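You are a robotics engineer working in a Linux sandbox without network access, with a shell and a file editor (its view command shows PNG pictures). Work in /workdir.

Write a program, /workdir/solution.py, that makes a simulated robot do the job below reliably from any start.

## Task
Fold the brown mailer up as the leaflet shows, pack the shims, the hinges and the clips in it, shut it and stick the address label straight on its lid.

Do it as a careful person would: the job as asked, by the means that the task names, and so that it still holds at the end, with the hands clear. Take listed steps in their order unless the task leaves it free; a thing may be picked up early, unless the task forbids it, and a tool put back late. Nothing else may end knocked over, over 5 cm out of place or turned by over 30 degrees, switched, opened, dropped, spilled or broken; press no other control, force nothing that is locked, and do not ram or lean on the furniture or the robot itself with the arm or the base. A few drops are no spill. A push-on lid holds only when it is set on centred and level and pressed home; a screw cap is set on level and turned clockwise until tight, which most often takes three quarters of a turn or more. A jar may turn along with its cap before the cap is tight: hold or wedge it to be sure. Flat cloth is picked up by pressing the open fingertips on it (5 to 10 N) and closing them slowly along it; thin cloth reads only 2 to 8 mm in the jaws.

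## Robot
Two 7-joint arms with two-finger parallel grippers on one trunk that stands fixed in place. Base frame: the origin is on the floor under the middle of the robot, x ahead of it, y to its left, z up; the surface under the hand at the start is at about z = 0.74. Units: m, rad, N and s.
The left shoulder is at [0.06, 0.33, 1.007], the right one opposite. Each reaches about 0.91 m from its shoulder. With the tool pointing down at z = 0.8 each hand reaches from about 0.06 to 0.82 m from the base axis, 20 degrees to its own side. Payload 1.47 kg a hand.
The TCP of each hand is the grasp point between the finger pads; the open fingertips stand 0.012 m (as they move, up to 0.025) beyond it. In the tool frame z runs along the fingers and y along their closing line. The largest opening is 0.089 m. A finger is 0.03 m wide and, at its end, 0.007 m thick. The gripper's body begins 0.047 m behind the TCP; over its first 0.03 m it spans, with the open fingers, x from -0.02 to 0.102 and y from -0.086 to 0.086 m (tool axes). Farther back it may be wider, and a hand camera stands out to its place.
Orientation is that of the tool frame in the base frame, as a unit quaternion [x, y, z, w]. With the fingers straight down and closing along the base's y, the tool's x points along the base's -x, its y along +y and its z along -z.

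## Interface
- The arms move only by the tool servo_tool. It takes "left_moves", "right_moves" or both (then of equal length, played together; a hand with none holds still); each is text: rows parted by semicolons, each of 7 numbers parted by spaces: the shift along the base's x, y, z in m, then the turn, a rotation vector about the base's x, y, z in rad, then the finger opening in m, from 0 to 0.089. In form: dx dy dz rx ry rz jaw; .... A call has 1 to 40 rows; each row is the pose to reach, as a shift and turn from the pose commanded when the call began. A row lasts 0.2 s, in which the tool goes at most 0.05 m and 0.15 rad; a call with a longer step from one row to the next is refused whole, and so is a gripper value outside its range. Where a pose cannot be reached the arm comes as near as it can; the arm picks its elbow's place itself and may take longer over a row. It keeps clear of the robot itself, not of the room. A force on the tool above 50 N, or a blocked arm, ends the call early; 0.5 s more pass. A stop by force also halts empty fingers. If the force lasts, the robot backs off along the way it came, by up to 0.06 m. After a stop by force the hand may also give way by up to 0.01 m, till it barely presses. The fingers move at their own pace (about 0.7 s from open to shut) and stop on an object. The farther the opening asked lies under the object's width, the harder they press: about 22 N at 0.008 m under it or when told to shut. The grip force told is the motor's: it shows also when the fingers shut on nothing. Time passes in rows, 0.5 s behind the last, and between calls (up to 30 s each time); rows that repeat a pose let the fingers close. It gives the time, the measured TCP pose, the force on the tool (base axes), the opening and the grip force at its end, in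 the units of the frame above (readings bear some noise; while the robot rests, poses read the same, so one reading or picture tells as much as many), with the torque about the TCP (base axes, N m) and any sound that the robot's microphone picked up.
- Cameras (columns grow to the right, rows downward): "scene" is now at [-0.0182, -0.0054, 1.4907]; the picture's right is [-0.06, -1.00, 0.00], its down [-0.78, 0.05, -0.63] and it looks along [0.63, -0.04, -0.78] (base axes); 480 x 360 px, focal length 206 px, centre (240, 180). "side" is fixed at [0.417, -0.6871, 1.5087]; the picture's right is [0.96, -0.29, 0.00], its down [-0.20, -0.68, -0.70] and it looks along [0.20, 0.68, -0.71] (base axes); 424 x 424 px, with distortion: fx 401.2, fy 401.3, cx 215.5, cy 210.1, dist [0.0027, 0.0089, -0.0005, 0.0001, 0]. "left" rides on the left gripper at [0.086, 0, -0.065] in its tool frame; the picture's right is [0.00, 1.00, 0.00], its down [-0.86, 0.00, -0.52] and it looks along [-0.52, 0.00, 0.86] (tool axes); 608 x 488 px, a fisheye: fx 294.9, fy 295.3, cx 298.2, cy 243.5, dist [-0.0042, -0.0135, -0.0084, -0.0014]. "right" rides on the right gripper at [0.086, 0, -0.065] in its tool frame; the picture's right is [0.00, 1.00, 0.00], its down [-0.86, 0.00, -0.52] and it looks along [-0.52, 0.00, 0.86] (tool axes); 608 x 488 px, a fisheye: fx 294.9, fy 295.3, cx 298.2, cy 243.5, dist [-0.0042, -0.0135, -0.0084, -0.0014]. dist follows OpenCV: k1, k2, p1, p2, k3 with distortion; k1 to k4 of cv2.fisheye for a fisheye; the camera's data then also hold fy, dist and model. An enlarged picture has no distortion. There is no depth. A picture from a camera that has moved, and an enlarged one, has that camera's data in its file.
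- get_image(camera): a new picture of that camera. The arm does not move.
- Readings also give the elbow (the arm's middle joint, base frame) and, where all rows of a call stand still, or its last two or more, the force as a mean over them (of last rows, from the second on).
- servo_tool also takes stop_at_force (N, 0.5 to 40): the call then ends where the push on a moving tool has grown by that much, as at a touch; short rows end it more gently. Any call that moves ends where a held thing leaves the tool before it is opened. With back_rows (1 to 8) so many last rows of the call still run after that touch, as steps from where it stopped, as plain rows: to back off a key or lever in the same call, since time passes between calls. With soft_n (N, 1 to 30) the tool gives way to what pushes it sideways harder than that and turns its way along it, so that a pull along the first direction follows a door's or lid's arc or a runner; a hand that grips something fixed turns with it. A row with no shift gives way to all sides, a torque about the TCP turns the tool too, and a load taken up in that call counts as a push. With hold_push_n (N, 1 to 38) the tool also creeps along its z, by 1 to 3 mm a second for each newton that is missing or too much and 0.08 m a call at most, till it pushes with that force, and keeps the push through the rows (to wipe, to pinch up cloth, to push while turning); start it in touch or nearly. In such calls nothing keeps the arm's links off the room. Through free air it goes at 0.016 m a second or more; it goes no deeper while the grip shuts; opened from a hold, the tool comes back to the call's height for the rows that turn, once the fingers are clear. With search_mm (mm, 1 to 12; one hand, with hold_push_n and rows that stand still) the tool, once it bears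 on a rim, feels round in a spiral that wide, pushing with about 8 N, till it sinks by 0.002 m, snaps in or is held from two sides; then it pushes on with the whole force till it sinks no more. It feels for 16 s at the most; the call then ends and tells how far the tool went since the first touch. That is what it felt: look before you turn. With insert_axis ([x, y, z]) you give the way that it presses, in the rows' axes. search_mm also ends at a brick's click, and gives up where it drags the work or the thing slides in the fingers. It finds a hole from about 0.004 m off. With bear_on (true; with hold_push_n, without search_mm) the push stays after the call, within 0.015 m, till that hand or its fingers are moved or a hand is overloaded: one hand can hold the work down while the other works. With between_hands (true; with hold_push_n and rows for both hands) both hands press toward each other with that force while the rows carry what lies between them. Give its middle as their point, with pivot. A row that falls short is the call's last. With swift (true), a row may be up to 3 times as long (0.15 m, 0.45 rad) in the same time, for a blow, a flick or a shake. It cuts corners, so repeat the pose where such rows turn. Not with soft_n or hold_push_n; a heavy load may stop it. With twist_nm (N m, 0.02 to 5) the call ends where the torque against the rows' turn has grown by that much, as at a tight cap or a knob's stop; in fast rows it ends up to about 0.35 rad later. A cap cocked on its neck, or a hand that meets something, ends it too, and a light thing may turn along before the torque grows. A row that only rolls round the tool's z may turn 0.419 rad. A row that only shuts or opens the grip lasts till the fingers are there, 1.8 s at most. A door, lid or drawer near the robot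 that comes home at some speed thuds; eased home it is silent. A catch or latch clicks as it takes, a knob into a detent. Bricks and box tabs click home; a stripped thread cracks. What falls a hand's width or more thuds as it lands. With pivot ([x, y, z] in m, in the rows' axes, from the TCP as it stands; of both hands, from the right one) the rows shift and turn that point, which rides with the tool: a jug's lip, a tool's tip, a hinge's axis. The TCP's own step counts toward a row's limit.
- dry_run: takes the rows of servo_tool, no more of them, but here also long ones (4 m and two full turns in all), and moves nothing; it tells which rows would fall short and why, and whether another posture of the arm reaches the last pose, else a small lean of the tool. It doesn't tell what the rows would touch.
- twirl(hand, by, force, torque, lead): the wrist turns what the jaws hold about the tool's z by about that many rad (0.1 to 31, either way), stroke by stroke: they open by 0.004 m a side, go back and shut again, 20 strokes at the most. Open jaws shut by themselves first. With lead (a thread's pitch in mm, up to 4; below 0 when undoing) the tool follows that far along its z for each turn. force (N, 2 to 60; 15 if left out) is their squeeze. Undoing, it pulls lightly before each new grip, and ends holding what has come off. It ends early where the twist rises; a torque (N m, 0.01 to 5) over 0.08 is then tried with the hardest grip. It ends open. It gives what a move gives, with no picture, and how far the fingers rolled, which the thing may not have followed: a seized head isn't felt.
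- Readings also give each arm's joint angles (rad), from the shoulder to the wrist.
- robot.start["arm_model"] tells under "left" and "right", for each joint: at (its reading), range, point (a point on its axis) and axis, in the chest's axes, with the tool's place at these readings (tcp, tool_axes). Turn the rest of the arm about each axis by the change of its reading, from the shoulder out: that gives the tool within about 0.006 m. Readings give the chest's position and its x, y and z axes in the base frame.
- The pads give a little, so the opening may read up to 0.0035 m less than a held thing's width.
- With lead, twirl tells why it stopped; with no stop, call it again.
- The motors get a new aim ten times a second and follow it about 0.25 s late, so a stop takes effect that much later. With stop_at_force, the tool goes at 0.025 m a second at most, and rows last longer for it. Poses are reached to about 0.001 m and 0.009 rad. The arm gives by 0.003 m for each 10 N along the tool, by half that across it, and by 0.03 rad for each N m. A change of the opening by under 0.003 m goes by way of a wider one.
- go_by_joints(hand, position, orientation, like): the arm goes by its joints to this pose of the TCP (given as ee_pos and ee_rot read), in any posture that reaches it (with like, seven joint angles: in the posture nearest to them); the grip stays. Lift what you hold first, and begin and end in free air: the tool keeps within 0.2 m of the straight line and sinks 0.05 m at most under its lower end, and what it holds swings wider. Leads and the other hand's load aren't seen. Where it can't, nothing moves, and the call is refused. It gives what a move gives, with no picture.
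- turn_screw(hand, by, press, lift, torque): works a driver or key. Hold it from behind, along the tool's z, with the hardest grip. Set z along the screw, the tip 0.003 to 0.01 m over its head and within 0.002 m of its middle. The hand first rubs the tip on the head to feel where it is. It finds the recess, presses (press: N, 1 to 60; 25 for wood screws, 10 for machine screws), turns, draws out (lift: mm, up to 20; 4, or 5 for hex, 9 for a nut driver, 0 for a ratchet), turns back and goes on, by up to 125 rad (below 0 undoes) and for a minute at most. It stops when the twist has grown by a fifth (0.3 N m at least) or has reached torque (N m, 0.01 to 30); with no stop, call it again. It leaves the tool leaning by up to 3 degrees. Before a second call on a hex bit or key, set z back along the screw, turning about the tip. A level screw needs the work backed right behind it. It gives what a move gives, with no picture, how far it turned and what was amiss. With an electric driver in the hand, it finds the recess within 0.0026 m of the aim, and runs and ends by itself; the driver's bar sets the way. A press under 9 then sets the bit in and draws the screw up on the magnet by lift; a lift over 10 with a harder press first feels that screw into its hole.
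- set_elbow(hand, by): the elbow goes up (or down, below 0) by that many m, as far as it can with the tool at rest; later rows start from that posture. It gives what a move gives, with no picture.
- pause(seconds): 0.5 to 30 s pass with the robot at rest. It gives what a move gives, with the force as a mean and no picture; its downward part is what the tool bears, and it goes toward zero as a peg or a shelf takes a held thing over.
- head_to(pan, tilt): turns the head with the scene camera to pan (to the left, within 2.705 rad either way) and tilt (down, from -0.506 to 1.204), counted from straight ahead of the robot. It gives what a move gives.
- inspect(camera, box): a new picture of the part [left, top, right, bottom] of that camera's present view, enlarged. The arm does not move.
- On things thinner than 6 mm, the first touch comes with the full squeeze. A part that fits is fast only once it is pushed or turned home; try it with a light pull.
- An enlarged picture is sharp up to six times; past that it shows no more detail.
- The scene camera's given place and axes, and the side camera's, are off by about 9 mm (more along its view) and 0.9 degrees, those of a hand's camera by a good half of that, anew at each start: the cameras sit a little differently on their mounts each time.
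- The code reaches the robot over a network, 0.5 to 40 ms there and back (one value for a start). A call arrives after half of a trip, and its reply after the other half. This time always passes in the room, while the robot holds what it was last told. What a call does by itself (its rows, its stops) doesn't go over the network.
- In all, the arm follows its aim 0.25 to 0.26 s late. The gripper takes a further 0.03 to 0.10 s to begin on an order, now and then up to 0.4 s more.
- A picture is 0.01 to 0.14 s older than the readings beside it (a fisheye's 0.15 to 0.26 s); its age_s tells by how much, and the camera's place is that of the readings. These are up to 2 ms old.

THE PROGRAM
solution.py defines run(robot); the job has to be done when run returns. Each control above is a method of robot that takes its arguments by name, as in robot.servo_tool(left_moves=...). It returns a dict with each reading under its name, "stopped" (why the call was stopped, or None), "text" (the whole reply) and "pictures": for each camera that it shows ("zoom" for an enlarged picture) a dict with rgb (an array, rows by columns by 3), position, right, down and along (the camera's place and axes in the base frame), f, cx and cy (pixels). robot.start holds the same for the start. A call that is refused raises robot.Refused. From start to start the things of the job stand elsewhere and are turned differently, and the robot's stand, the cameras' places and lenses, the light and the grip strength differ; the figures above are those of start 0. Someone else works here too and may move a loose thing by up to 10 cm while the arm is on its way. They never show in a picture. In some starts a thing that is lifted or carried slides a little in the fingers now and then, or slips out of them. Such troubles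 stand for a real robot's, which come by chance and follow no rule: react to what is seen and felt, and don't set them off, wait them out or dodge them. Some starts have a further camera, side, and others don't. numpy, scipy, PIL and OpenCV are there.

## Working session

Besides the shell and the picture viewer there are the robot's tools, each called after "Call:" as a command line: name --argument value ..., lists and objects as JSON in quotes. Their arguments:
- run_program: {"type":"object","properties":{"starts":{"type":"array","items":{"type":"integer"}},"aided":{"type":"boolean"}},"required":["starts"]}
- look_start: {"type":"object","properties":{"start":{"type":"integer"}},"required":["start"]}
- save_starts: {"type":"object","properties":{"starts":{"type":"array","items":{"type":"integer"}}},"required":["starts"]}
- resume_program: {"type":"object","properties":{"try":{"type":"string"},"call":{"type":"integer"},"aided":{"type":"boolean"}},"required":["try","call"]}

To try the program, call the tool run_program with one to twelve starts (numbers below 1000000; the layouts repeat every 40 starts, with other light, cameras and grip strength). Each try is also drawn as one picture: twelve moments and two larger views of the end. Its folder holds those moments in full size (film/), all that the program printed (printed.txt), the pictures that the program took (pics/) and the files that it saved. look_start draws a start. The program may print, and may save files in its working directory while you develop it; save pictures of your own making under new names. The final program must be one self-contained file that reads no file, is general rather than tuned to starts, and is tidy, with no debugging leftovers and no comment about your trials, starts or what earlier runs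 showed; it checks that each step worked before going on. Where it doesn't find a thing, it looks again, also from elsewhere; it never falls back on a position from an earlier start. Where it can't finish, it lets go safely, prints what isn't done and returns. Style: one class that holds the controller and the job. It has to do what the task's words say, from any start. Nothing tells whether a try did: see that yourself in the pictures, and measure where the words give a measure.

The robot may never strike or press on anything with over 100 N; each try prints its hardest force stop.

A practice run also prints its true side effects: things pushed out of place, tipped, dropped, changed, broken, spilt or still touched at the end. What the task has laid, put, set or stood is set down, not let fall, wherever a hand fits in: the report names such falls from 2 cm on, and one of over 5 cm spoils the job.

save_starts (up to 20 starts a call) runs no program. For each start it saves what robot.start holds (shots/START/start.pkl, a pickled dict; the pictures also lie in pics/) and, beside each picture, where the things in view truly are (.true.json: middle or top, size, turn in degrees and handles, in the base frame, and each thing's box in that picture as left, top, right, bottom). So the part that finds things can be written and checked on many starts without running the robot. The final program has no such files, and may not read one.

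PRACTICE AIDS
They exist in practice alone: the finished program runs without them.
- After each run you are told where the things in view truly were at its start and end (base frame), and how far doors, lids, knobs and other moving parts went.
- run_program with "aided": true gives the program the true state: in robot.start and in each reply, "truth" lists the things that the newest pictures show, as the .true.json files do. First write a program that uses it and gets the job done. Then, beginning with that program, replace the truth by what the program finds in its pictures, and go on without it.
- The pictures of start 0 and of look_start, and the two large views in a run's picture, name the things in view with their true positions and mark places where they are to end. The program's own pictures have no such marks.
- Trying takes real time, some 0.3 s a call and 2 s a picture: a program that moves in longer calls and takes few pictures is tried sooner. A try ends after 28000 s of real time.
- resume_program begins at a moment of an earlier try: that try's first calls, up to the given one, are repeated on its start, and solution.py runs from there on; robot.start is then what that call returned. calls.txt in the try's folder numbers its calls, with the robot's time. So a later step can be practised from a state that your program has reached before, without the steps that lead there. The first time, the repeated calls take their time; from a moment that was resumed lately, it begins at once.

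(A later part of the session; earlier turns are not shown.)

```bash
cd /workdir && cat move.py fold.py
```

```text
    # ------------------------------------------------------------ making room

    def fixtures(self):
        """The map's cells under the leaflet and the label's feeder."""
        return self.leaflet | drawn([placed(oblong(120, 118) + (0, 48), self.at['label'])])

    def covers(self, packets):
        return drawn([placed(outline(name), self.at[name]) for name in packets])

    def workplace(self):
        """Where to fold: square to the robot, as central as the table and what stands on it allow."""
        blocked, inside = grown(self.fixtures(), 10), clearance(self.table == 0)
        borne = [(-250, -15), (250, -15), (-95, -57), (95, -57), (154, -80), (-440, 120)]
        spots = [np.array([x, y, np.degrees(np.arctan2(y, x)) - 90]) for x in range(440, 570, 10) for y in range(-160, 230, 10)]
        for place in sorted(spots, key=lambda p: np.hypot(2 * (p[0] - 490), p[1])):
            if not (drawn([placed(ZONE, place)]) & blocked).any() and lookup(inside, placed(borne, place)).min() > 25:
                return place
        raise RuntimeError('there is no room to fold the mailer')

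    def route(self, start, goal):
        """A way to slide the blank (shift, turn about its middle, shift), as a list of places, and its first grip:
        the notch that the left hand takes, and how many of the places that grip serves."""
        room, inside = clearance(self.fixtures()), clearance(self.table == 0)
        hand_room = np.minimum(room, clearance(self.leaflet) - 30)
        packets = [clearance(self.covers([name])) for name in PACKETS]
        rim = np.concatenate([np.linspace(a, b, int(np.linalg.norm(b - a) / 15) + 1, False) for a, b in zip(BLANK, np.roll(BLANK, -1, 0))])
        notches = NOTCH * np.array([(-1, 1), (-1, -1), (1, 1), (1, -1)])
        first, last = placed((0, 85), start), placed((0, 85), goal)
        turn, best = wrap(goal[2] - start[2]), (np.inf, None)
        vias = [first] + [last + d for d in itertools.product(range(-80, 121, 40), range(-120, 121, 30))]
        for via, turn in itertools.product(vias, {turn, turn - 360 * np.sign(turn) * (abs(turn) > 120)}):
            keys = np.array([(*first, 0), (*via, 0), (*via, turn), (*last, turn)]) + (0, 0, start[2])
            path = np.concatenate([np.linspace(a, b, int(np.linalg.norm((b - a) / (12, 12, 3))) + 1, False)
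                                   for a, b in zip(keys, keys[1:])] + [keys[3:]])
            rots = Rot.from_euler('z', path[:, 2:], degrees=True).as_matrix()[:, :2, :2].transpose(0, 2, 1)
            path[:, :2] -= (0, 85) @ rots
            edge = rim @ rots + path[:, None, :2]
            gap = lookup(room, edge).min(1)
            fine = True
            tips = {h: -h * notches @ rots + path[:, None, :2] for h in NAME}
            for h, tip in tips.items():
                fine &= (lookup(hand_room, tip) > 55) & (lookup(inside, tip) > 10) & (np.linalg.norm(tip - SHOULDER[h], axis=-1) < REACH)
            fine &= tips[L][..., 1] - tips[R][..., 1] > 110
            grips, done = [], 0
            while done < len(path) - 1 and len(grips) < 5:
                serves = np.cumprod(fine[done:], 0).sum(0)
                grips.append((notches[serves.argmax()], serves.max()))
                done += max(serves.max() - 1, 0)
            cost = (len(path) + 15 * len(grips) + 0.1 * np.sum(np.maximum(20 - gap, 0) ** 2)
                    + 12 * sum(lookup(cells, edge).min() < 14 for cells in packets))
            if done == len(path) - 1 and gap.min() >= min(gap[0], 8) and cost < best[0]:
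                best = cost, (path, *grips[0])
        if best[1] is None:
            raise RuntimeError('there is no way to slide the blank into place')
        return best[1]

    def slide(self, path, notch):
        """Set a closed hand into two opposite notches of the blank, and carry it along the path between them."""
        self.frame(path[0])
        half = (path[-1][2] - path[0][2]) / 2
        turn = wrap(path[0][2] + 90)
        def at(h, z, off=0):
            u, v = (notch + off * np.sign(notch)) * (-1, -h)
            a = wrap(-h * (turn + half), -110, 180) + h * (turn + half)
            return D(u=u, v=v, z=z, a=a, lu=0, lv=0, w=0, ox=0, oy=0)
        self.go({h: [at(h, 125, 6), at(h, 45, 6)] for h in NAME})
        if not self.spot('blank', least=0.3) or apart(self.at['blank'], path[0]) > 4:
            return
        self.go({h: at(h, 6, 6) for h in NAME})
        self.go({h: [at(h, 0.2, 6), at(h, 0.2)] for h in NAME}, speed=2.5)
        self.note('notch', L)
        rows = {h: [] for h in NAME}
        for place in path[1:]:
            self.frame(place)
            for h in NAME:
                rows[h].append((*self.tool(h, [at(h, 0.2)[k] for k in KEYS]), 0))
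        try:
            self.play(rows)
            self.note('slid', R)
            self.go({h: D(at(h, 1, 3), a=self.tip(h)[3]) for h in NAME})
        except RuntimeError:
            pass
        self.go({h: D(z=60) for h in NAME})

    def parking(self, name, busy, yaws):
        """The nearest free place for a packet outside the busy cells."""
        taken = grown(self.table == 0, 25) | grown(busy, 22) | grown(self.fixtures(), 70) | grown(self.covers(set(PACKETS) - {name}), 32)
        reach = np.linalg.norm(GRID - SHOULDER[L], axis=-1)
        options = []
        for yaw in yaws:
            shape = drawn([placed(outline(name), np.array([0, 0, yaw]))], (41, 41), -20 * CELL)
            free = GRID[(cv2.dilate(taken, shape) == 0) & (reach > 300) & (reach < REACH - 25) & (GRID[..., 1] > 100)]
            options += [np.array([*free[i], yaw]) for i in np.argsort(np.linalg.norm(free - self.at[name][:2], axis=1))[:1]]
        if not options:
            raise RuntimeError('there is no room to lay the %s aside' % name)
        return min(options, key=lambda place: np.linalg.norm(place[:2] - self.at[name][:2]))

    def arrange(self):
        """Lay aside the packets that are in the way, then slide the blank to the workplace."""
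        self.find('label')
        goal, slid = self.workplace(), False
        for _ in range(14):
            for thing in ('blank', *PACKETS):
                self.find(thing)
            there = slid and np.linalg.norm((self.at['blank'] - goal)[:2]) < 8 and abs(wrap(self.at['blank'][2] - goal[2])) < 2
            path, notch, count = ([goal], None, 0) if there else self.route(self.at['blank'], goal)
            busy = drawn([placed(ZONE, goal)] + [placed(shape, p) for p in path for shape in (BLANK, oblong(*2 * NOTCH + 50))])
            near = grown(busy, 8)
            astray = [name for name in PACKETS if (self.covers([name]) & near).any()
                      or np.linalg.norm(self.at[name][:2] - SHOULDER[L]) > REACH]
            if astray:
                name = max(astray, key=lambda name: self.at[name][1])
                self.lay_aside(name, busy)
            elif there:
                self.at['mailer'] = self.at['blank']
                return
            else:
                self.slide(path[:count], notch)
                slid = True
        raise RuntimeError('the blank does not come into place')

    # ------------------------------------------------------------ pressing and lifting card

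    def deeper(self, h, u, v, depth):
        """The aim that presses straight down: a loaded arm gives way outward from its shoulder."""
        d = self.axes.T @ (np.append(SHOULDER[h], TABLE) - self.point(h * u, v, 0))
        d = d[:2] / np.linalg.norm(d[:2]) * 0.43 * depth
        return D(u=u + h * d[0], v=v + d[1])

    def press(self, h, **at):
        """Hold the flat card down with the open fingertips."""
        z = 3 + 15 * sind(abs(at.get('lu', 0)))
        self.go({h: [D(z=max(self.tip(h)[2], 45)), D({'lu': 0, 'lv': 0, 'w': 89, **at}, ox=0, oy=0), D(z=z + 20)]})
        self.pressing[h] = at['u'], at['v']
        self.go({h: [D(z=z + 3), D(z=z), D(self.deeper(h, *self.pressing[h], 6), z=z - 6)]}, speed=5)
        self.press_again(h)

    def press_again(self, h):
        self.bear(h, *self.pressing[h], 28)
        self.note('press', h)

    def let_go(self, h, z=60):
        del self.pressing[h]
        at = self.tip(h)
        self.go({h: [D(u=at[0], v=at[1], z=at[2] + 1), D(dz=4), D(dz=10), D(z=z)]}, speed=20)

    def bear(self, h, u, v, force, lowest=-20):
        """Push straight down at a place until the hand bears that force or has come that low."""
        for _ in range(12):
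            at = self.tip(h)
            down = min((force - self.force(h)[2]) / 2.3, at[2] - lowest, 6)
            if down < 1:
                break
            aim = self.deeper(h, u, v, down * (self.force(h)[2] > 3))
            self.go({h: D(du=aim['u'] - at[0], dv=aim['v'] - at[1], dz=-down)}, speed=4)

    def follow(self, h, path, **options):
        """Run a path whose u, v, z count from its first point, which is where the hand aims now."""
        self.go({h: [{**{k: x for k, x in b.items() if k not in 'uvz'}, **{'d' + k: b[k] - a[k] for k in 'uvz' if k in b}}
                     for a, b in zip(path, path[1:])]}, **options)

    def peel(self, h, edge, out, a, w, length, bias):
        """Lift a free edge off the table. One finger bears on the edge and raises it by friction,
        while the hand rolls and turns the other finger in below it."""
        edge, out = np.array(edge, float), np.array(out, float)
        face = -15 * np.sign(out @ [sind(a), cosd(a)])
        across = -np.array([cosd(a), -sind(a)]) * np.sign(-face)
        half, lift = w / 2 + 3.3, 12
        start = edge - across * half + 4 * out
        roll = -across * np.degrees(np.arcsin((lift - 2.5) / (2 * half + 3)))
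        path = [D(u=bias * out[0], v=bias * out[1], z=0)]
        for z in (0, 0, 0, 2, 4, 7, lift):
            back, lean = -out * z * z / 2 / length, roll * max(0, z - 2.5) / (lift - 2.5)
            path.append(D(u=back[0], v=back[1], z=z, lu=lean[0], lv=lean[1]))
        for _ in tries('an edge of the card does not lift', 5):
            self.go({h: [D(u=start[0], v=start[1], z=40, a=a + 4.5, lu=0, lv=0, w=w, ox=face, oy=-np.sign(face) * half), D(z=3)]})
            self.go({h: D(z=0.1)}, speed=1.5)
            for step in (2, *[1.1] * 8):
                self.go({h: D(du=-step * out[0], dv=-step * out[1], z=0.1)}, speed=1.5)
                if self.force(h) @ (*out, -0.55 * (self.force(h)[2] > 0)) > 2.2:
                    break
            self.note('touch', h)
            self.follow(h, path, turn=5, rest=2)
            self.note('lift %.1f' % (self.force(h)[:2] @ out), h)
            if self.force(h)[:2] @ out > 1.2:
                self.go({h: D(da=-5.5)})
                return roll
            self.go({h: D(du=10 * out[0], dv=10 * out[1], dz=5)})

    # ------------------------------------------------------------ folding

    def crease_first(self, h):
        """With the back wall held flat, swing the front edge up: both long creases take a set."""
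        self.go({-h: D(u=0, v=108, z=45, a=0, lu=0, lv=0, w=89, ox=0, oy=0), h: D(u=0, v=-150, z=60, a=-175, lu=0, lv=0, w=36, ox=0, oy=0)})
        self.press(-h, u=0, v=108, a=0)
        floor = list(itertools.product(range(0, 81, 10), (-40, -25, -10), [3]))
        for _ in tries('the front edge does not lift', 5):
            roll = self.peel(h, (0, -127.3), (0, -1), -180, 36, 183, 2.5)
            path = []
            for back in steps(3, 54, 4):
                both = back + np.interp(back, [3, 10, 25, 45, 66], [1, 8, 20, 32, 40])
                path.append(D(v=np.interp(back, [3, 15], [0, 1.5]) - 111 * cosd(back) - 72 * cosd(both),
                              z=111 * sind(back) + 72 * sind(both),
                              lu=np.interp(back, [3, 40], [roll[0], -25]), lv=np.interp(back, [20, 54], [0, 14])))
            self.follow(h, path)
            flat = self.shows(self.look('scene', self.place, 460), 'card', floor)
            self.note('swung %.2f' % flat, h)
            self.go({h: [D(dv=-60, dz=-10), D(v=-155, z=110, lu=0, lv=0)]})
            if flat < 0.3:
                break
        self.go({h: [D(u=160, v=-130, z=130, a=-150), D(u=230, v=-20, a=-120)]})
        self.let_go(-h, 100)

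    def crease_hard(self, h, u, sign, reach):
        """Press a wall that lies folded to 138 degrees further down, so that it will stand upright."""
        at = lambda t: (sign * (55.5 + 65 * cosd(t) + 1.5 * sind(t)) + reach, 1.5 + 65 * sind(t) - 1.5 * cosd(t))
        aim = lambda t, depth: D(self.deeper(h, u, at(t)[0], depth), z=at(t)[1] - depth)
        depth = 15
        self.go({h: [aim(142, 5), aim(148, 11), aim(156, depth)]}, speed=7)
        for _ in range(4):
            self.note('hard', h)
            missing = self.tip(h)[2] - at(155)[1]
            if missing < 1 or self.force(h)[2] > 34.5:
                break
            depth += min(missing, 4)
            self.go({h: aim(156, depth)}, speed=7)
        self.go({h: [aim(150, 4), aim(145, 0), aim(136, 0)]}, speed=10)

    def raise_back(self, h):
        arc = lambda t: D(u=55, v=55.5 + 205 * cosd(t) + 15 * sind(t), z=205 * sind(t) - 15 * cosd(t), lu=-50, ox=0)
        slide = lambda s, lean: D(u=np.interp(lean, [0, 50], [40, 65]), v=62 + s * cosd(137), z=3 + s * sind(137), lu=-lean, ox=-15)
        self.go({h: [D(u=125, v=250, z=90, a=-90, lu=-50, lv=0, w=0, ox=0, oy=0), D(z=16), D(u=55)]})
        self.note('ramp', h)
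        self.go({h: [arc(t) for t in steps(12, 134, 9)] + [slide(170, 45), slide(65, 0)]})
        self.crease_hard(h, 40, 1, 6.5)
        self.go({h: [slide(170, 45)] + [arc(t) for t in steps(134, 100, 9) ] + [arc(t) for t in steps(94, 76, 4.5)] + [D(u=200)]})

    def raise_front(self, h):
        def arc(t):
            if t < 90:
                return D(v=-55.5 - 72 * cosd(t), z=max(72 * sind(t) - 12, 3), lv=np.interp(t, [30, 70], [15, 0]))
            return D(v=-55.5 - 64 * cosd(t), z=64 * sind(t) + 2)
        self.go({h: [D(u=130, v=-140, z=100, a=-150, lu=0), D(u=-65, v=-140, z=60, a=-180, lu=0, lv=15, w=0, ox=-15, oy=0), D(z=8)]
                 + [arc(t) for t in steps(20, 138, 8)]})
        self.crease_hard(h, -65, -1, -6)
        self.go({h: [arc(t) for t in (126, 116, 108, 100, 94, 88, 82, 76)] + [D(v=-110, z=100)]})

    def fold_back_ear(self, h):
        """Sweep the ear round its crease from under the lid's wing, almost flat onto its wall."""
        at = lambda u, v, z, out=0, fore=16, a=-90: D(u=u, v=v, z=z, lu=-out, lv=fore, a=a)
        self.go({h: [D(at(215, 95, 70, 50, -10, -170), w=0, ox=15, oy=0), at(135, 92, 14, 50, -10, -170), at(135, 54, 14, 50, -10, -170),
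                     at(129, 38, 15, 50, -8, -170), at(120, 27, 17, 50, -4, -170), at(111, 21, 19, 48, 5, -165),
                     at(105, 20, 18, 28, 18, -125), at(98, 20, 14), at(56, 22, 10), at(40, 38, 10, 0, 23)]})
        self.note('ear', h)
        self.go({h: [at(46, 26, 10, 0, 18), at(60, 20, 10), at(88, 18, 11), at(114, 18, 12, 5), at(170, 10, 90, 5, 10)]})
        self.note('ear rest')

    def stand_back_wall(self, h):
        """Push the lid's wing forward and ease it back: the wall then rests as upright as it can."""
        self.go({h: [D(u=215, v=60, z=120, a=-90, lu=-66, lv=0, w=0, ox=0, oy=0), D(u=195, v=160), D(u=132), D(v=100, z=130), D(v=58, z=135)]})
        self.note('stood', h)
        self.go({h: D(v=98, z=133)}, speed=8)
        self.go({h: [D(u=200, v=105)]})
        self.note('stood rest')

    def fold_front_ear(self, h):
        at = lambda u, v, z, fore=0: D(u=u, v=v, z=z, lu=-18, lv=fore)
        self.go({h: [D(at(190, -110, 90), a=-180, w=0, ox=0, oy=0), at(135, -108, 12, 15), at(135, -68, 12, 15), at(130, -46, 12, 15),
                     at(118, -29, 13, 12), at(106, -20, 13), at(90, -19, 11), at(56, -19, 10), at(44, -30, 10, -5)]})
        self.note('ear', h)
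        self.go({h: [at(50, -20, 9), at(90, -19, 10), at(116, -19, 12), at(170, -19, 80)]})
        self.note('ear rest')

    def pinch_ears(self, h):
        """Pinch the tips of both ears, and hold the blank down by them. Pushed further, they draw the long walls upright."""
        self.go({h: [D(u=205, v=-10, z=100, lu=0, w=44, ox=0, oy=0), D(a=-180, lv=6), D(u=102, v=0), D(z=20), D(u=95.5, w=30), D(w=0)]}, rest=1)
        self.note('pinch %.1f' % self.width(h), h)
        if not 1.5 < self.width(h) < 8:
            raise RuntimeError('the ears are not in the jaws')
        z = self.tip(h)[2]
        self.bear(h, 95.5, 0, 12, z - 5)
        self.note('bearing', h)
        return z

    def side_edge(self, k):
        """Where the hand leads a rising side, from flat (k = 0) to upright with its top turned in (k = 4)."""
        outer, top = (np.interp(k, range(5), x) for x in ([4, 10, 30, 60, 88], [1, 6, 20, 35, 45]))
        both = outer + top
        r = 78 - np.interp(both, [40, 90, 130], [0, 8, 18])
        way = D(u=98.3 + 72 * cosd(outer) + r * cosd(both),
                z=72 * sind(outer) + r * sind(both) - np.interp(both, [5, 40, 90, 110], [0, 10, 5, 0]))
        if k <= 2:
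            return D(way, lv=np.interp(both, [5, 40], [-9.3, 0]))
        t = k / 2 - 1
        w = 52 + 23 * t
        return D(way, v=29 * (1 - t), a=-90 - 90 * t, lu=-18 * t, lv=7 * t, w=w, ox=15 * (1 - t), oy=w / 2 + 3.3 * (1 + t))

    def raise_side(self, h):
        """Swing a side most of the way up, turning the hand so that its jaws will straddle the wall."""
        self.peel(h, (250.5, 0), (1, 0), -90, 52, 150, 1)
        self.follow(h, [self.side_edge(k) for k in steps(0, 2, 0.25)])
        self.note('up', h)
        self.go({h: [self.side_edge(k / 3) for k in (7, 8, 9, 10)]})
        self.note('half', h)

    def tip_over(self, h):
        """Bring the side upright and start its inner wall down between the long walls."""
        self.go({h: [self.side_edge(11 / 3), self.side_edge(4), D(u=54, z=84, w=58, oy=29)]})
        self.note('over', h)
        self.go({h: D(u=56, z=52, w=46, lu=-10, oy=23)}, speed=25)
        self.note('between', h)

    def roll_in(self, h):
        """Squeeze the inner wall's foot over its slots. Where its tabs stick on the floor, rock the hand to drag it up."""
        at = lambda u, z, w, lean=0: D(u=u, v=0, z=z, w=w, lu=-lean, oy=w / 2)
        self.go({h: [at(62, 36, 40, 7), at(63, 24, 38, 6), at(64, 11, 37, 5)]}, speed=25)
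        self.note('low w%.1f' % self.width(h), h)
        for _ in tries('a side does not roll in', 4):
            self.go({h: [at(74, 11, 27, 3), at(82, 12, 17, 1), at(94.5, 13, 0)]}, speed=5, rest=2)
            self.note('squeezed w%.1f' % self.width(h), h)
            if self.width(h) > 13:
                self.go({h: [at(92, 16, 0, 9), at(94.5, 13, 0)]}, turn=3, rest=2)
                self.note('rocked w%.1f' % self.width(h), h)
            if 6.5 < self.width(h) < 13:
                break
            self.go({h: at(64, 11, 37, 5)}, speed=8)
        self.go({h: D(w=7.5, oy=0)}, rest=2)

    def latch(self, h):
        """Bear down on a rolled side with the palm till both tabs click."""
        u, self.clicks = self.tip(h)[0] + 1, 0
        for depth in (7, 12, 16, 19, 22):
            self.go({h: D(self.deeper(h, u + 0.2 * depth, 0, depth), z=9 - depth)}, speed=4, rest=1)
            self.note('palm w%.1f c%d' % (self.width(h), self.clicks), h)
            u += np.clip(0.4 * self.force(h)[0], -2, 2)
            if self.clicks >= 2 and self.force(h)[2] > 30:
                break
        at = self.tip(h)
        self.go({h: D(self.deeper(h, at[0], at[1], 4), z=at[2] - 4, w=0)})
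        self.note('rolled', h)
        if self.clicks < 2:
            raise RuntimeError('the tabs do not click home')

    def unhand(self, h, z=100):
        """Open the jaws round a wall and lift them off it."""
        at = self.tip(h)
        self.go({h: [D(u=at[0], v=at[1], z=at[2] + 1), D(w=26), D(z=z, dv=(at[2] - z) * np.tan(np.radians(at[5])))]})
```

```bash
cd /workdir && cat see.py; cat lg.sh build.sh ed.py res.py
```

```text
    # ------------------------------------------------------------ pictures

    def project(self, picture, points):
        """The pixels at which a picture shows these points of the base frame."""
        mount = self.mount[picture['camera']]
        axes = np.array([picture['right'], picture['down'], picture['along']])
        q = ((points - 1000 * np.array(picture['position'])) @ axes.T - mount[:3]) @ turned(*mount[3:])
        if picture.get('model') == 'fisheye':
            r = np.hypot(q[..., :1], q[..., 1:2]) + 1e-9
            t = np.arctan2(r, q[..., 2:])
            flat = q[..., :2] / r * t * np.polyval([*picture['dist'][::-1], 1], np.minimum(t, 1.2) ** 2)
        else:
            flat = q[..., :2] / np.maximum(q[..., 2:], 1)
        return flat * [picture['f'], picture.get('fy', picture['f'])] + [picture['cx'], picture['cy']]

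    def from_above(self, picture, image, z, outside=np.nan):
        """An image laid onto the table's map, at height z."""
        return sampled(image, self.project(picture, np.dstack([GRID, np.full(GRID.shape[:2], TABLE + z)])), outside)

    def develop(self, picture, camera):
        """Add each pixel's hue and whiteness. A camera's first picture of table and card gives its colour cast."""
        picture = D(picture, camera=camera)
        light = np.log(np.float32(picture['rgb']) + 4)
        if camera not in self.grey:
            seen = self.from_above(picture, light, 0)[(abs(GRID - (620, -50)) < (200, 480)).all(-1)]
            seen = seen[seen.min(1) > np.log(50)]
            warm = seen[:, 0] - seen[:, 2]
            grey = np.median(seen[warm < np.quantile(warm, 0.4)], 0)
            self.grey[camera] = grey + np.median(seen[warm > np.quantile(warm, 0.88), 0]) - grey[0]
        light -= self.grey[camera]
        picture['hue'] = light[..., ::2] - light[..., 1:2]
        picture['white'] = np.clip((np.exp(light.min(-1)) - 0.65) / 0.3, 0, 1)
        picture['lit'] = picture['rgb'].max(-1) > 22
        return picture

    def tint(self, picture, thing):
        """How much each pixel has the thing's colour, from 0 to 1."""
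        if thing == 'label':
            return np.float32(picture['white'])
        r, b = HUE.get(thing, HUE['card'])
        like = (picture['hue'] @ (r, b) - 1.3 * abs(picture['hue'] @ (b, -r))) / (r * r + b * b)
        return np.float32(np.clip(like, 0, 1) * picture['lit'])

    def likeness(self, picture, thing):
        """The thing's tint, with the print and the glare on it filled in."""
        like = self.tint(picture, thing)
        if thing in PACKETS:
            like = np.maximum(like, 0.7 * picture['white'])
        if thing in (*PACKETS, 'label'):
            rims = cv2.findContours(np.uint8(like > 0.5), cv2.RETR_EXTERNAL, cv2.CHAIN_APPROX_SIMPLE)[0]
            inside = cv2.erode(cv2.drawContours(np.zeros(like.shape, np.uint8), rims, -1, 1, -1), np.ones((3, 3)))
            like = np.maximum(like, 0.7 * inside)
        return np.float32(like)

    def search(self, picture, thing, near=None):
        """The place at which the thing's outline best covers its colour, anywhere or within reach of a place."""
        like = self.from_above(picture, self.likeness(picture, thing), SIZE[thing][3] - 3 * (thing in PACKETS), 0.4) - 0.4
        n = int(np.linalg.norm(outline(thing), axis=1).max() / CELL) + 7
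        like = np.pad(like, n)
        middle, reach = ((650, 0), (420, 850)) if near is None else (near[:2], 150)
        allowed = (abs(GRID - middle) < reach).all(-1)
        best = -np.inf, None
        for yaw in range(-180, 180 if thing == 'blank' else 0, 5):
            shape = drawn([placed(outline(thing), np.array([0, 0, yaw]))], (2 * n + 1,) * 2, -n * CELL)
            score = cv2.matchTemplate(like, np.float32(2.0 * shape - grown(shape, 20)), cv2.TM_CCORR) * allowed
            if score.max() > best[0]:
                best = score.max(), np.array([*GRID[np.unravel_index(score.argmax(), score.shape)], yaw])
        return best[1]

    def rim(self, picture, thing, pose):
        """Points along the thing's silhouette, in its own frame, and the way that it runs at each."""
        flat, (low, high) = outline(thing), SIZE[thing][2:]
        if thing in OUTLINE:
            eye = pose[1].T @ (1000 * np.array(picture['position']) - pose[0])
            sides = [(a, b, low if (b - a) @ (eye[1] - a[1], a[0] - eye[0]) < 0 else high) for a, b in zip(flat, np.roll(flat, -1, 0))]
            sides = [(np.append(a, z), np.append(b, z)) for a, b, z in sides]
        else:
            corners = np.array([(*p, z) for p in flat for z in (low, high)])
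            seen = (corners @ pose[1].T + pose[0] - 1000 * np.array(picture['position']))
            seen = seen @ np.array([picture['right'], picture['down'], picture['along']]).T
            hull = corners[cv2.convexHull(np.float32(seen[:, :2] / seen[:, 2:]), clockwise=True, returnPoints=False)[:, 0]]
            sides = zip(hull, np.roll(hull, -1, 0))
        points = [(a + (b - a) * s / length, (b - a) / length) for a, b in sides for length in [np.linalg.norm(b - a)]
                  if length > 9 for s in steps(4, length - 4, 4)]
        return np.array([p for p in points if thing not in PART or PART[thing](*p[0][:2])]).transpose(1, 0, 2)

    def edges(self, picture, thing, pose, reach):
        """For points on the silhouette, the nearest edge within so many pixels: points, pixels, normals, share found."""
        points, ways = self.rim(picture, thing, pose)
        pixels, ahead = (self.project(picture, p @ pose[1].T + pose[0]) for p in (points, points + ways))
        normals = (ahead - pixels)[:, ::-1] * (-1, 1)
        normals /= np.linalg.norm(normals, axis=1, keepdims=True)
        shifts = np.arange(-reach - 3, reach + 3.1, 0.5)
        if thing not in picture:
            picture[thing] = self.likeness(picture, thing)
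        line = sampled(picture[thing], pixels[:, None] + shifts[:, None] * normals[:, None])
        windows = np.lib.stride_tricks.sliding_window_view(line, 13, 1)
        inner, outer = windows[..., :3].mean(-1), windows[..., -3:].mean(-1)
        step = np.nan_to_num(windows[..., :6].mean(-1) - windows[..., 7:].mean(-1), nan=-1)
        best = np.arange(len(points)), (step - 0.1 * abs(shifts[6:-6]) / reach).argmax(1)
        inner, outer, step = inner[best], outer[best], step[best]
        good = (step > 0.3) & (inner > 0.55) & (outer < 0.35)
        shift = shifts[6:-6][best[1]] + 6.5 * ((windows[best].mean(1) - outer) / np.maximum(inner - outer, 0.1) - 0.5) - 0.3
        return points[good], (pixels + shift[:, None] * normals)[good], normals[good], good.mean()

    def misses(self, picture, edges, pose):
        points, pixels, normals, _ = edges
        return ((self.project(picture, points @ pose[1].T + pose[0]) - pixels) * normals).sum(1)

    def fit(self, picture, thing, guess):
        """Move the guess until the silhouette lies on the picture's edges; also tells the share of it that does."""
        for pixels in (16, 8, 4, 2):
            edges = self.edges(picture, thing, standing(guess), pixels)
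            guess = least_squares(lambda x: np.append(self.misses(picture, edges, standing(x)), 0.05 * (x - guess)),
                                  guess, loss='cauchy', f_scale=pixels / 3, x_scale='jac').x
        return guess, edges[3]

    def calibrate(self, pictures, near):
        """Find how the cameras truly sit on their mounts, from pictures of the flat blank."""
        places = [self.fit(p, 'blank', self.search(p, 'blank', near))[0] for p in pictures]
        x = np.concatenate([places[0], *self.mount.values()])
        doubt = np.concatenate([[100] * 3] + [np.repeat([6, 0.6] if c == 'scene' else [3.5, 0.35], 3) for c in self.mount])
        for reach in (6, 3, 1.5):
            edges = [self.edges(p, 'blank', standing(at), reach) for p, at in zip(pictures, places)]
            def misses(x):
                self.mount.update(zip(self.mount, x[3:].reshape(-1, 6)))
                return np.concatenate([self.misses(p, e, standing(x)) for p, e in zip(pictures, edges)])
            for loss in ('linear', 'cauchy')[reach < 6:]:
                x = least_squares(lambda x: np.append(misses(x), np.repeat(x[3:] / doubt[3:], 4)), x, loss=loss, f_scale=reach / 2, x_scale=doubt).x
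            error = np.median(abs(misses(x)))
            places = [x[:3]] * len(pictures)
        return x[:3], error

    def look(self, camera, place=None, span=700):
        """A new picture; from the scene camera also one enlarged to so many mm round a place."""
        if place is None:
            self.last = self.robot.pause(seconds=0.5)
            return self.develop(self.robot.get_image(camera=camera)['pictures'][camera], camera)
        middle = np.array([place[0], place[1], TABLE + 30])
        pixel, beside = self.project(self.view, np.array([middle, middle + np.multiply(self.view['right'], span / 2)]))
        half, size = (beside - pixel)[0] * np.array([1, 0.75]), self.view['rgb'].shape[1::-1]
        pixel = np.clip(pixel, half, size - half)
        box = np.round([*pixel - half, *pixel + half]).astype(int).tolist()
        return self.develop(self.robot.inspect(camera=camera, box=box)['pictures']['zoom'], camera)

    def spot(self, thing, camera='scene', least=0.7):
        """Look for a thing round its last place, and note where it is if it is seen."""
        near = self.at[thing]
        if camera == 'scene':
            picture = self.look(camera, placed((0, 85), near), 720) if thing == 'blank' else self.look(camera, near, 460)
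        else:
            picture = self.look(camera)
        place, share = self.fit(picture, thing, self.search(picture, thing, near))
        self.seen(thing, place, share)
        if share > least:
            self.at[thing] = place
        return share > least

    def find(self, thing, hands=(L, R)):
        """Search the whole table for a thing; where it doesn't show, move the arms and search again."""
        for x in (300, 420, 200):
            self.aside(hands, x)
            if x != 300 or self.last['clock'] != self.view['clock']:
                self.overview()
            self.at[thing] = self.search(self.view, thing)
            if self.spot(thing, least=0.6 if thing == 'blank' else 0.75):
                return
        raise RuntimeError('I cannot see the ' + thing)

    def overview(self):
        self.view = D(self.look('scene'), clock=self.last['clock'])

    def track(self, thing, *free):
        """Take the free hands out of the view and set the frame anew on the mailer, which the work shifts a little.
        Returns how far it has moved."""
        before = self.at['mailer']
        for out in tries('I cannot see the mailer'):
            for h in free:
                self.rise(h, 100 + 60 * out)
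            if free:
                self.go({h: D(u=max(self.tip(h)[0], 270 + 40 * out)) for h in free})
            self.picture = self.look('scene', before, (640 if thing == 'strips' else 460) + 120 * out)
            place, share = self.fit(self.picture, thing, before)
            if share < 0.7:
                guess = self.search(self.picture, thing, before)
                guess[2] = wrap(guess[2], before[2] - 90, 180)
                place, share = max((place, share), self.fit(self.picture, thing, guess), key=lambda fit: fit[1])
            self.seen(thing, place, share)
            if share > (0.35 if thing == 'strips' else 0.5):
                self.at['mailer'] = place
                self.frame(place)
                return apart(before, place)

    def shows(self, picture, thing, points):
        """The share of these points (u, v, z) at which the picture has the thing's colour."""
        pixels = self.project(picture, np.array([self.point(*p) for p in points]))
        return np.mean(sampled(self.tint(picture, thing), pixels[None], 0) > 0.5)

    def settle_in(self):
        """Map the table, and calibrate all cameras on the blank."""
        self.last = self.robot.head_to(pan=0, tilt=0.9)
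        self.aside()
        self.overview()
        self.find('blank')
        pictures = [self.look('scene', placed((0, 85), self.at['blank']))]
        x, y = placed((0, 85), self.at['blank'])
        self.frame((min(x, 620), np.clip(y, -120, 120), -90))
        for a, u in ((50, 130), (-60, 170), (-160, 130)):
            self.go({h: D(u=u, v=0, z=240, a=a, lu=0, lv=0, w=89, ox=0, oy=0) for h in NAME})
            pictures += [self.look(camera) for camera in NAME.values()]
        self.at['blank'], error = self.calibrate(pictures, self.at['blank'])
        if error > 0.5:
            raise RuntimeError('the cameras disagree about the blank')
        hue = self.from_above(self.view, cv2.blur(self.view['hue'], (3, 3)), 0)
        self.table = drawn([largest((abs(hue) < 0.06).all(-1))])
        self.leaflet = drawn([largest(self.table & (self.from_above(self.view, self.view['white'], 0) > 0.3))])

#!/bin/bash
# lg.sh RUN [n] [grep]: tail of the logs of a run
for d in runs/$1*; do echo "== $d"; grep -E "${3:-.}" $d/log.txt | tail -${2:-12} | cut -c1-${W:-190}; done
#!/bin/bash
cat ctl.py $(ls see.py move.py 2>/dev/null) fold.py $(ls rest.py 2>/dev/null) dev.py $1 > solution.py
def sub(f,*pairs):
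    s=open(f).read()
    for a,b in zip(pairs[::2],pairs[1::2]):
        assert s.count(a)==1,(f,a,s.count(a))
        s=s.replace(a,b)
    open(f,'w').write(s)
def cut(f,a,b,new):
    s=open(f).read(); i=s.index(a); j=s.index(b,i) if b else len(s)
    open(f,'w').write(s[:i]+new+s[j:])
"""res.py driver.py STAGE RUN... : build solution.py with the states of these runs at that stage embedded"""
import sys, pickle, zlib, base64, subprocess
drv, stage, runs = sys.argv[1], sys.argv[2], sys.argv[3:]
blobs = []
for r in runs:
    k = pickle.load(open('runs/%s/kept.pkl' % r, 'rb'))
    d = dict(k['states'][stage], **{x: k[x] for x in ('mount', 'grey', 'view', 'table', 'leaflet')})
    print(r, 'call', d['n'], 'clock', d['clock'])
    blobs.append(base64.b64encode(zlib.compress(pickle.dumps(d))).decode())
subprocess.run(['./build.sh', drv])
open('solution.py', 'a').write('\nBLOBS = %r\n' % blobs)
```

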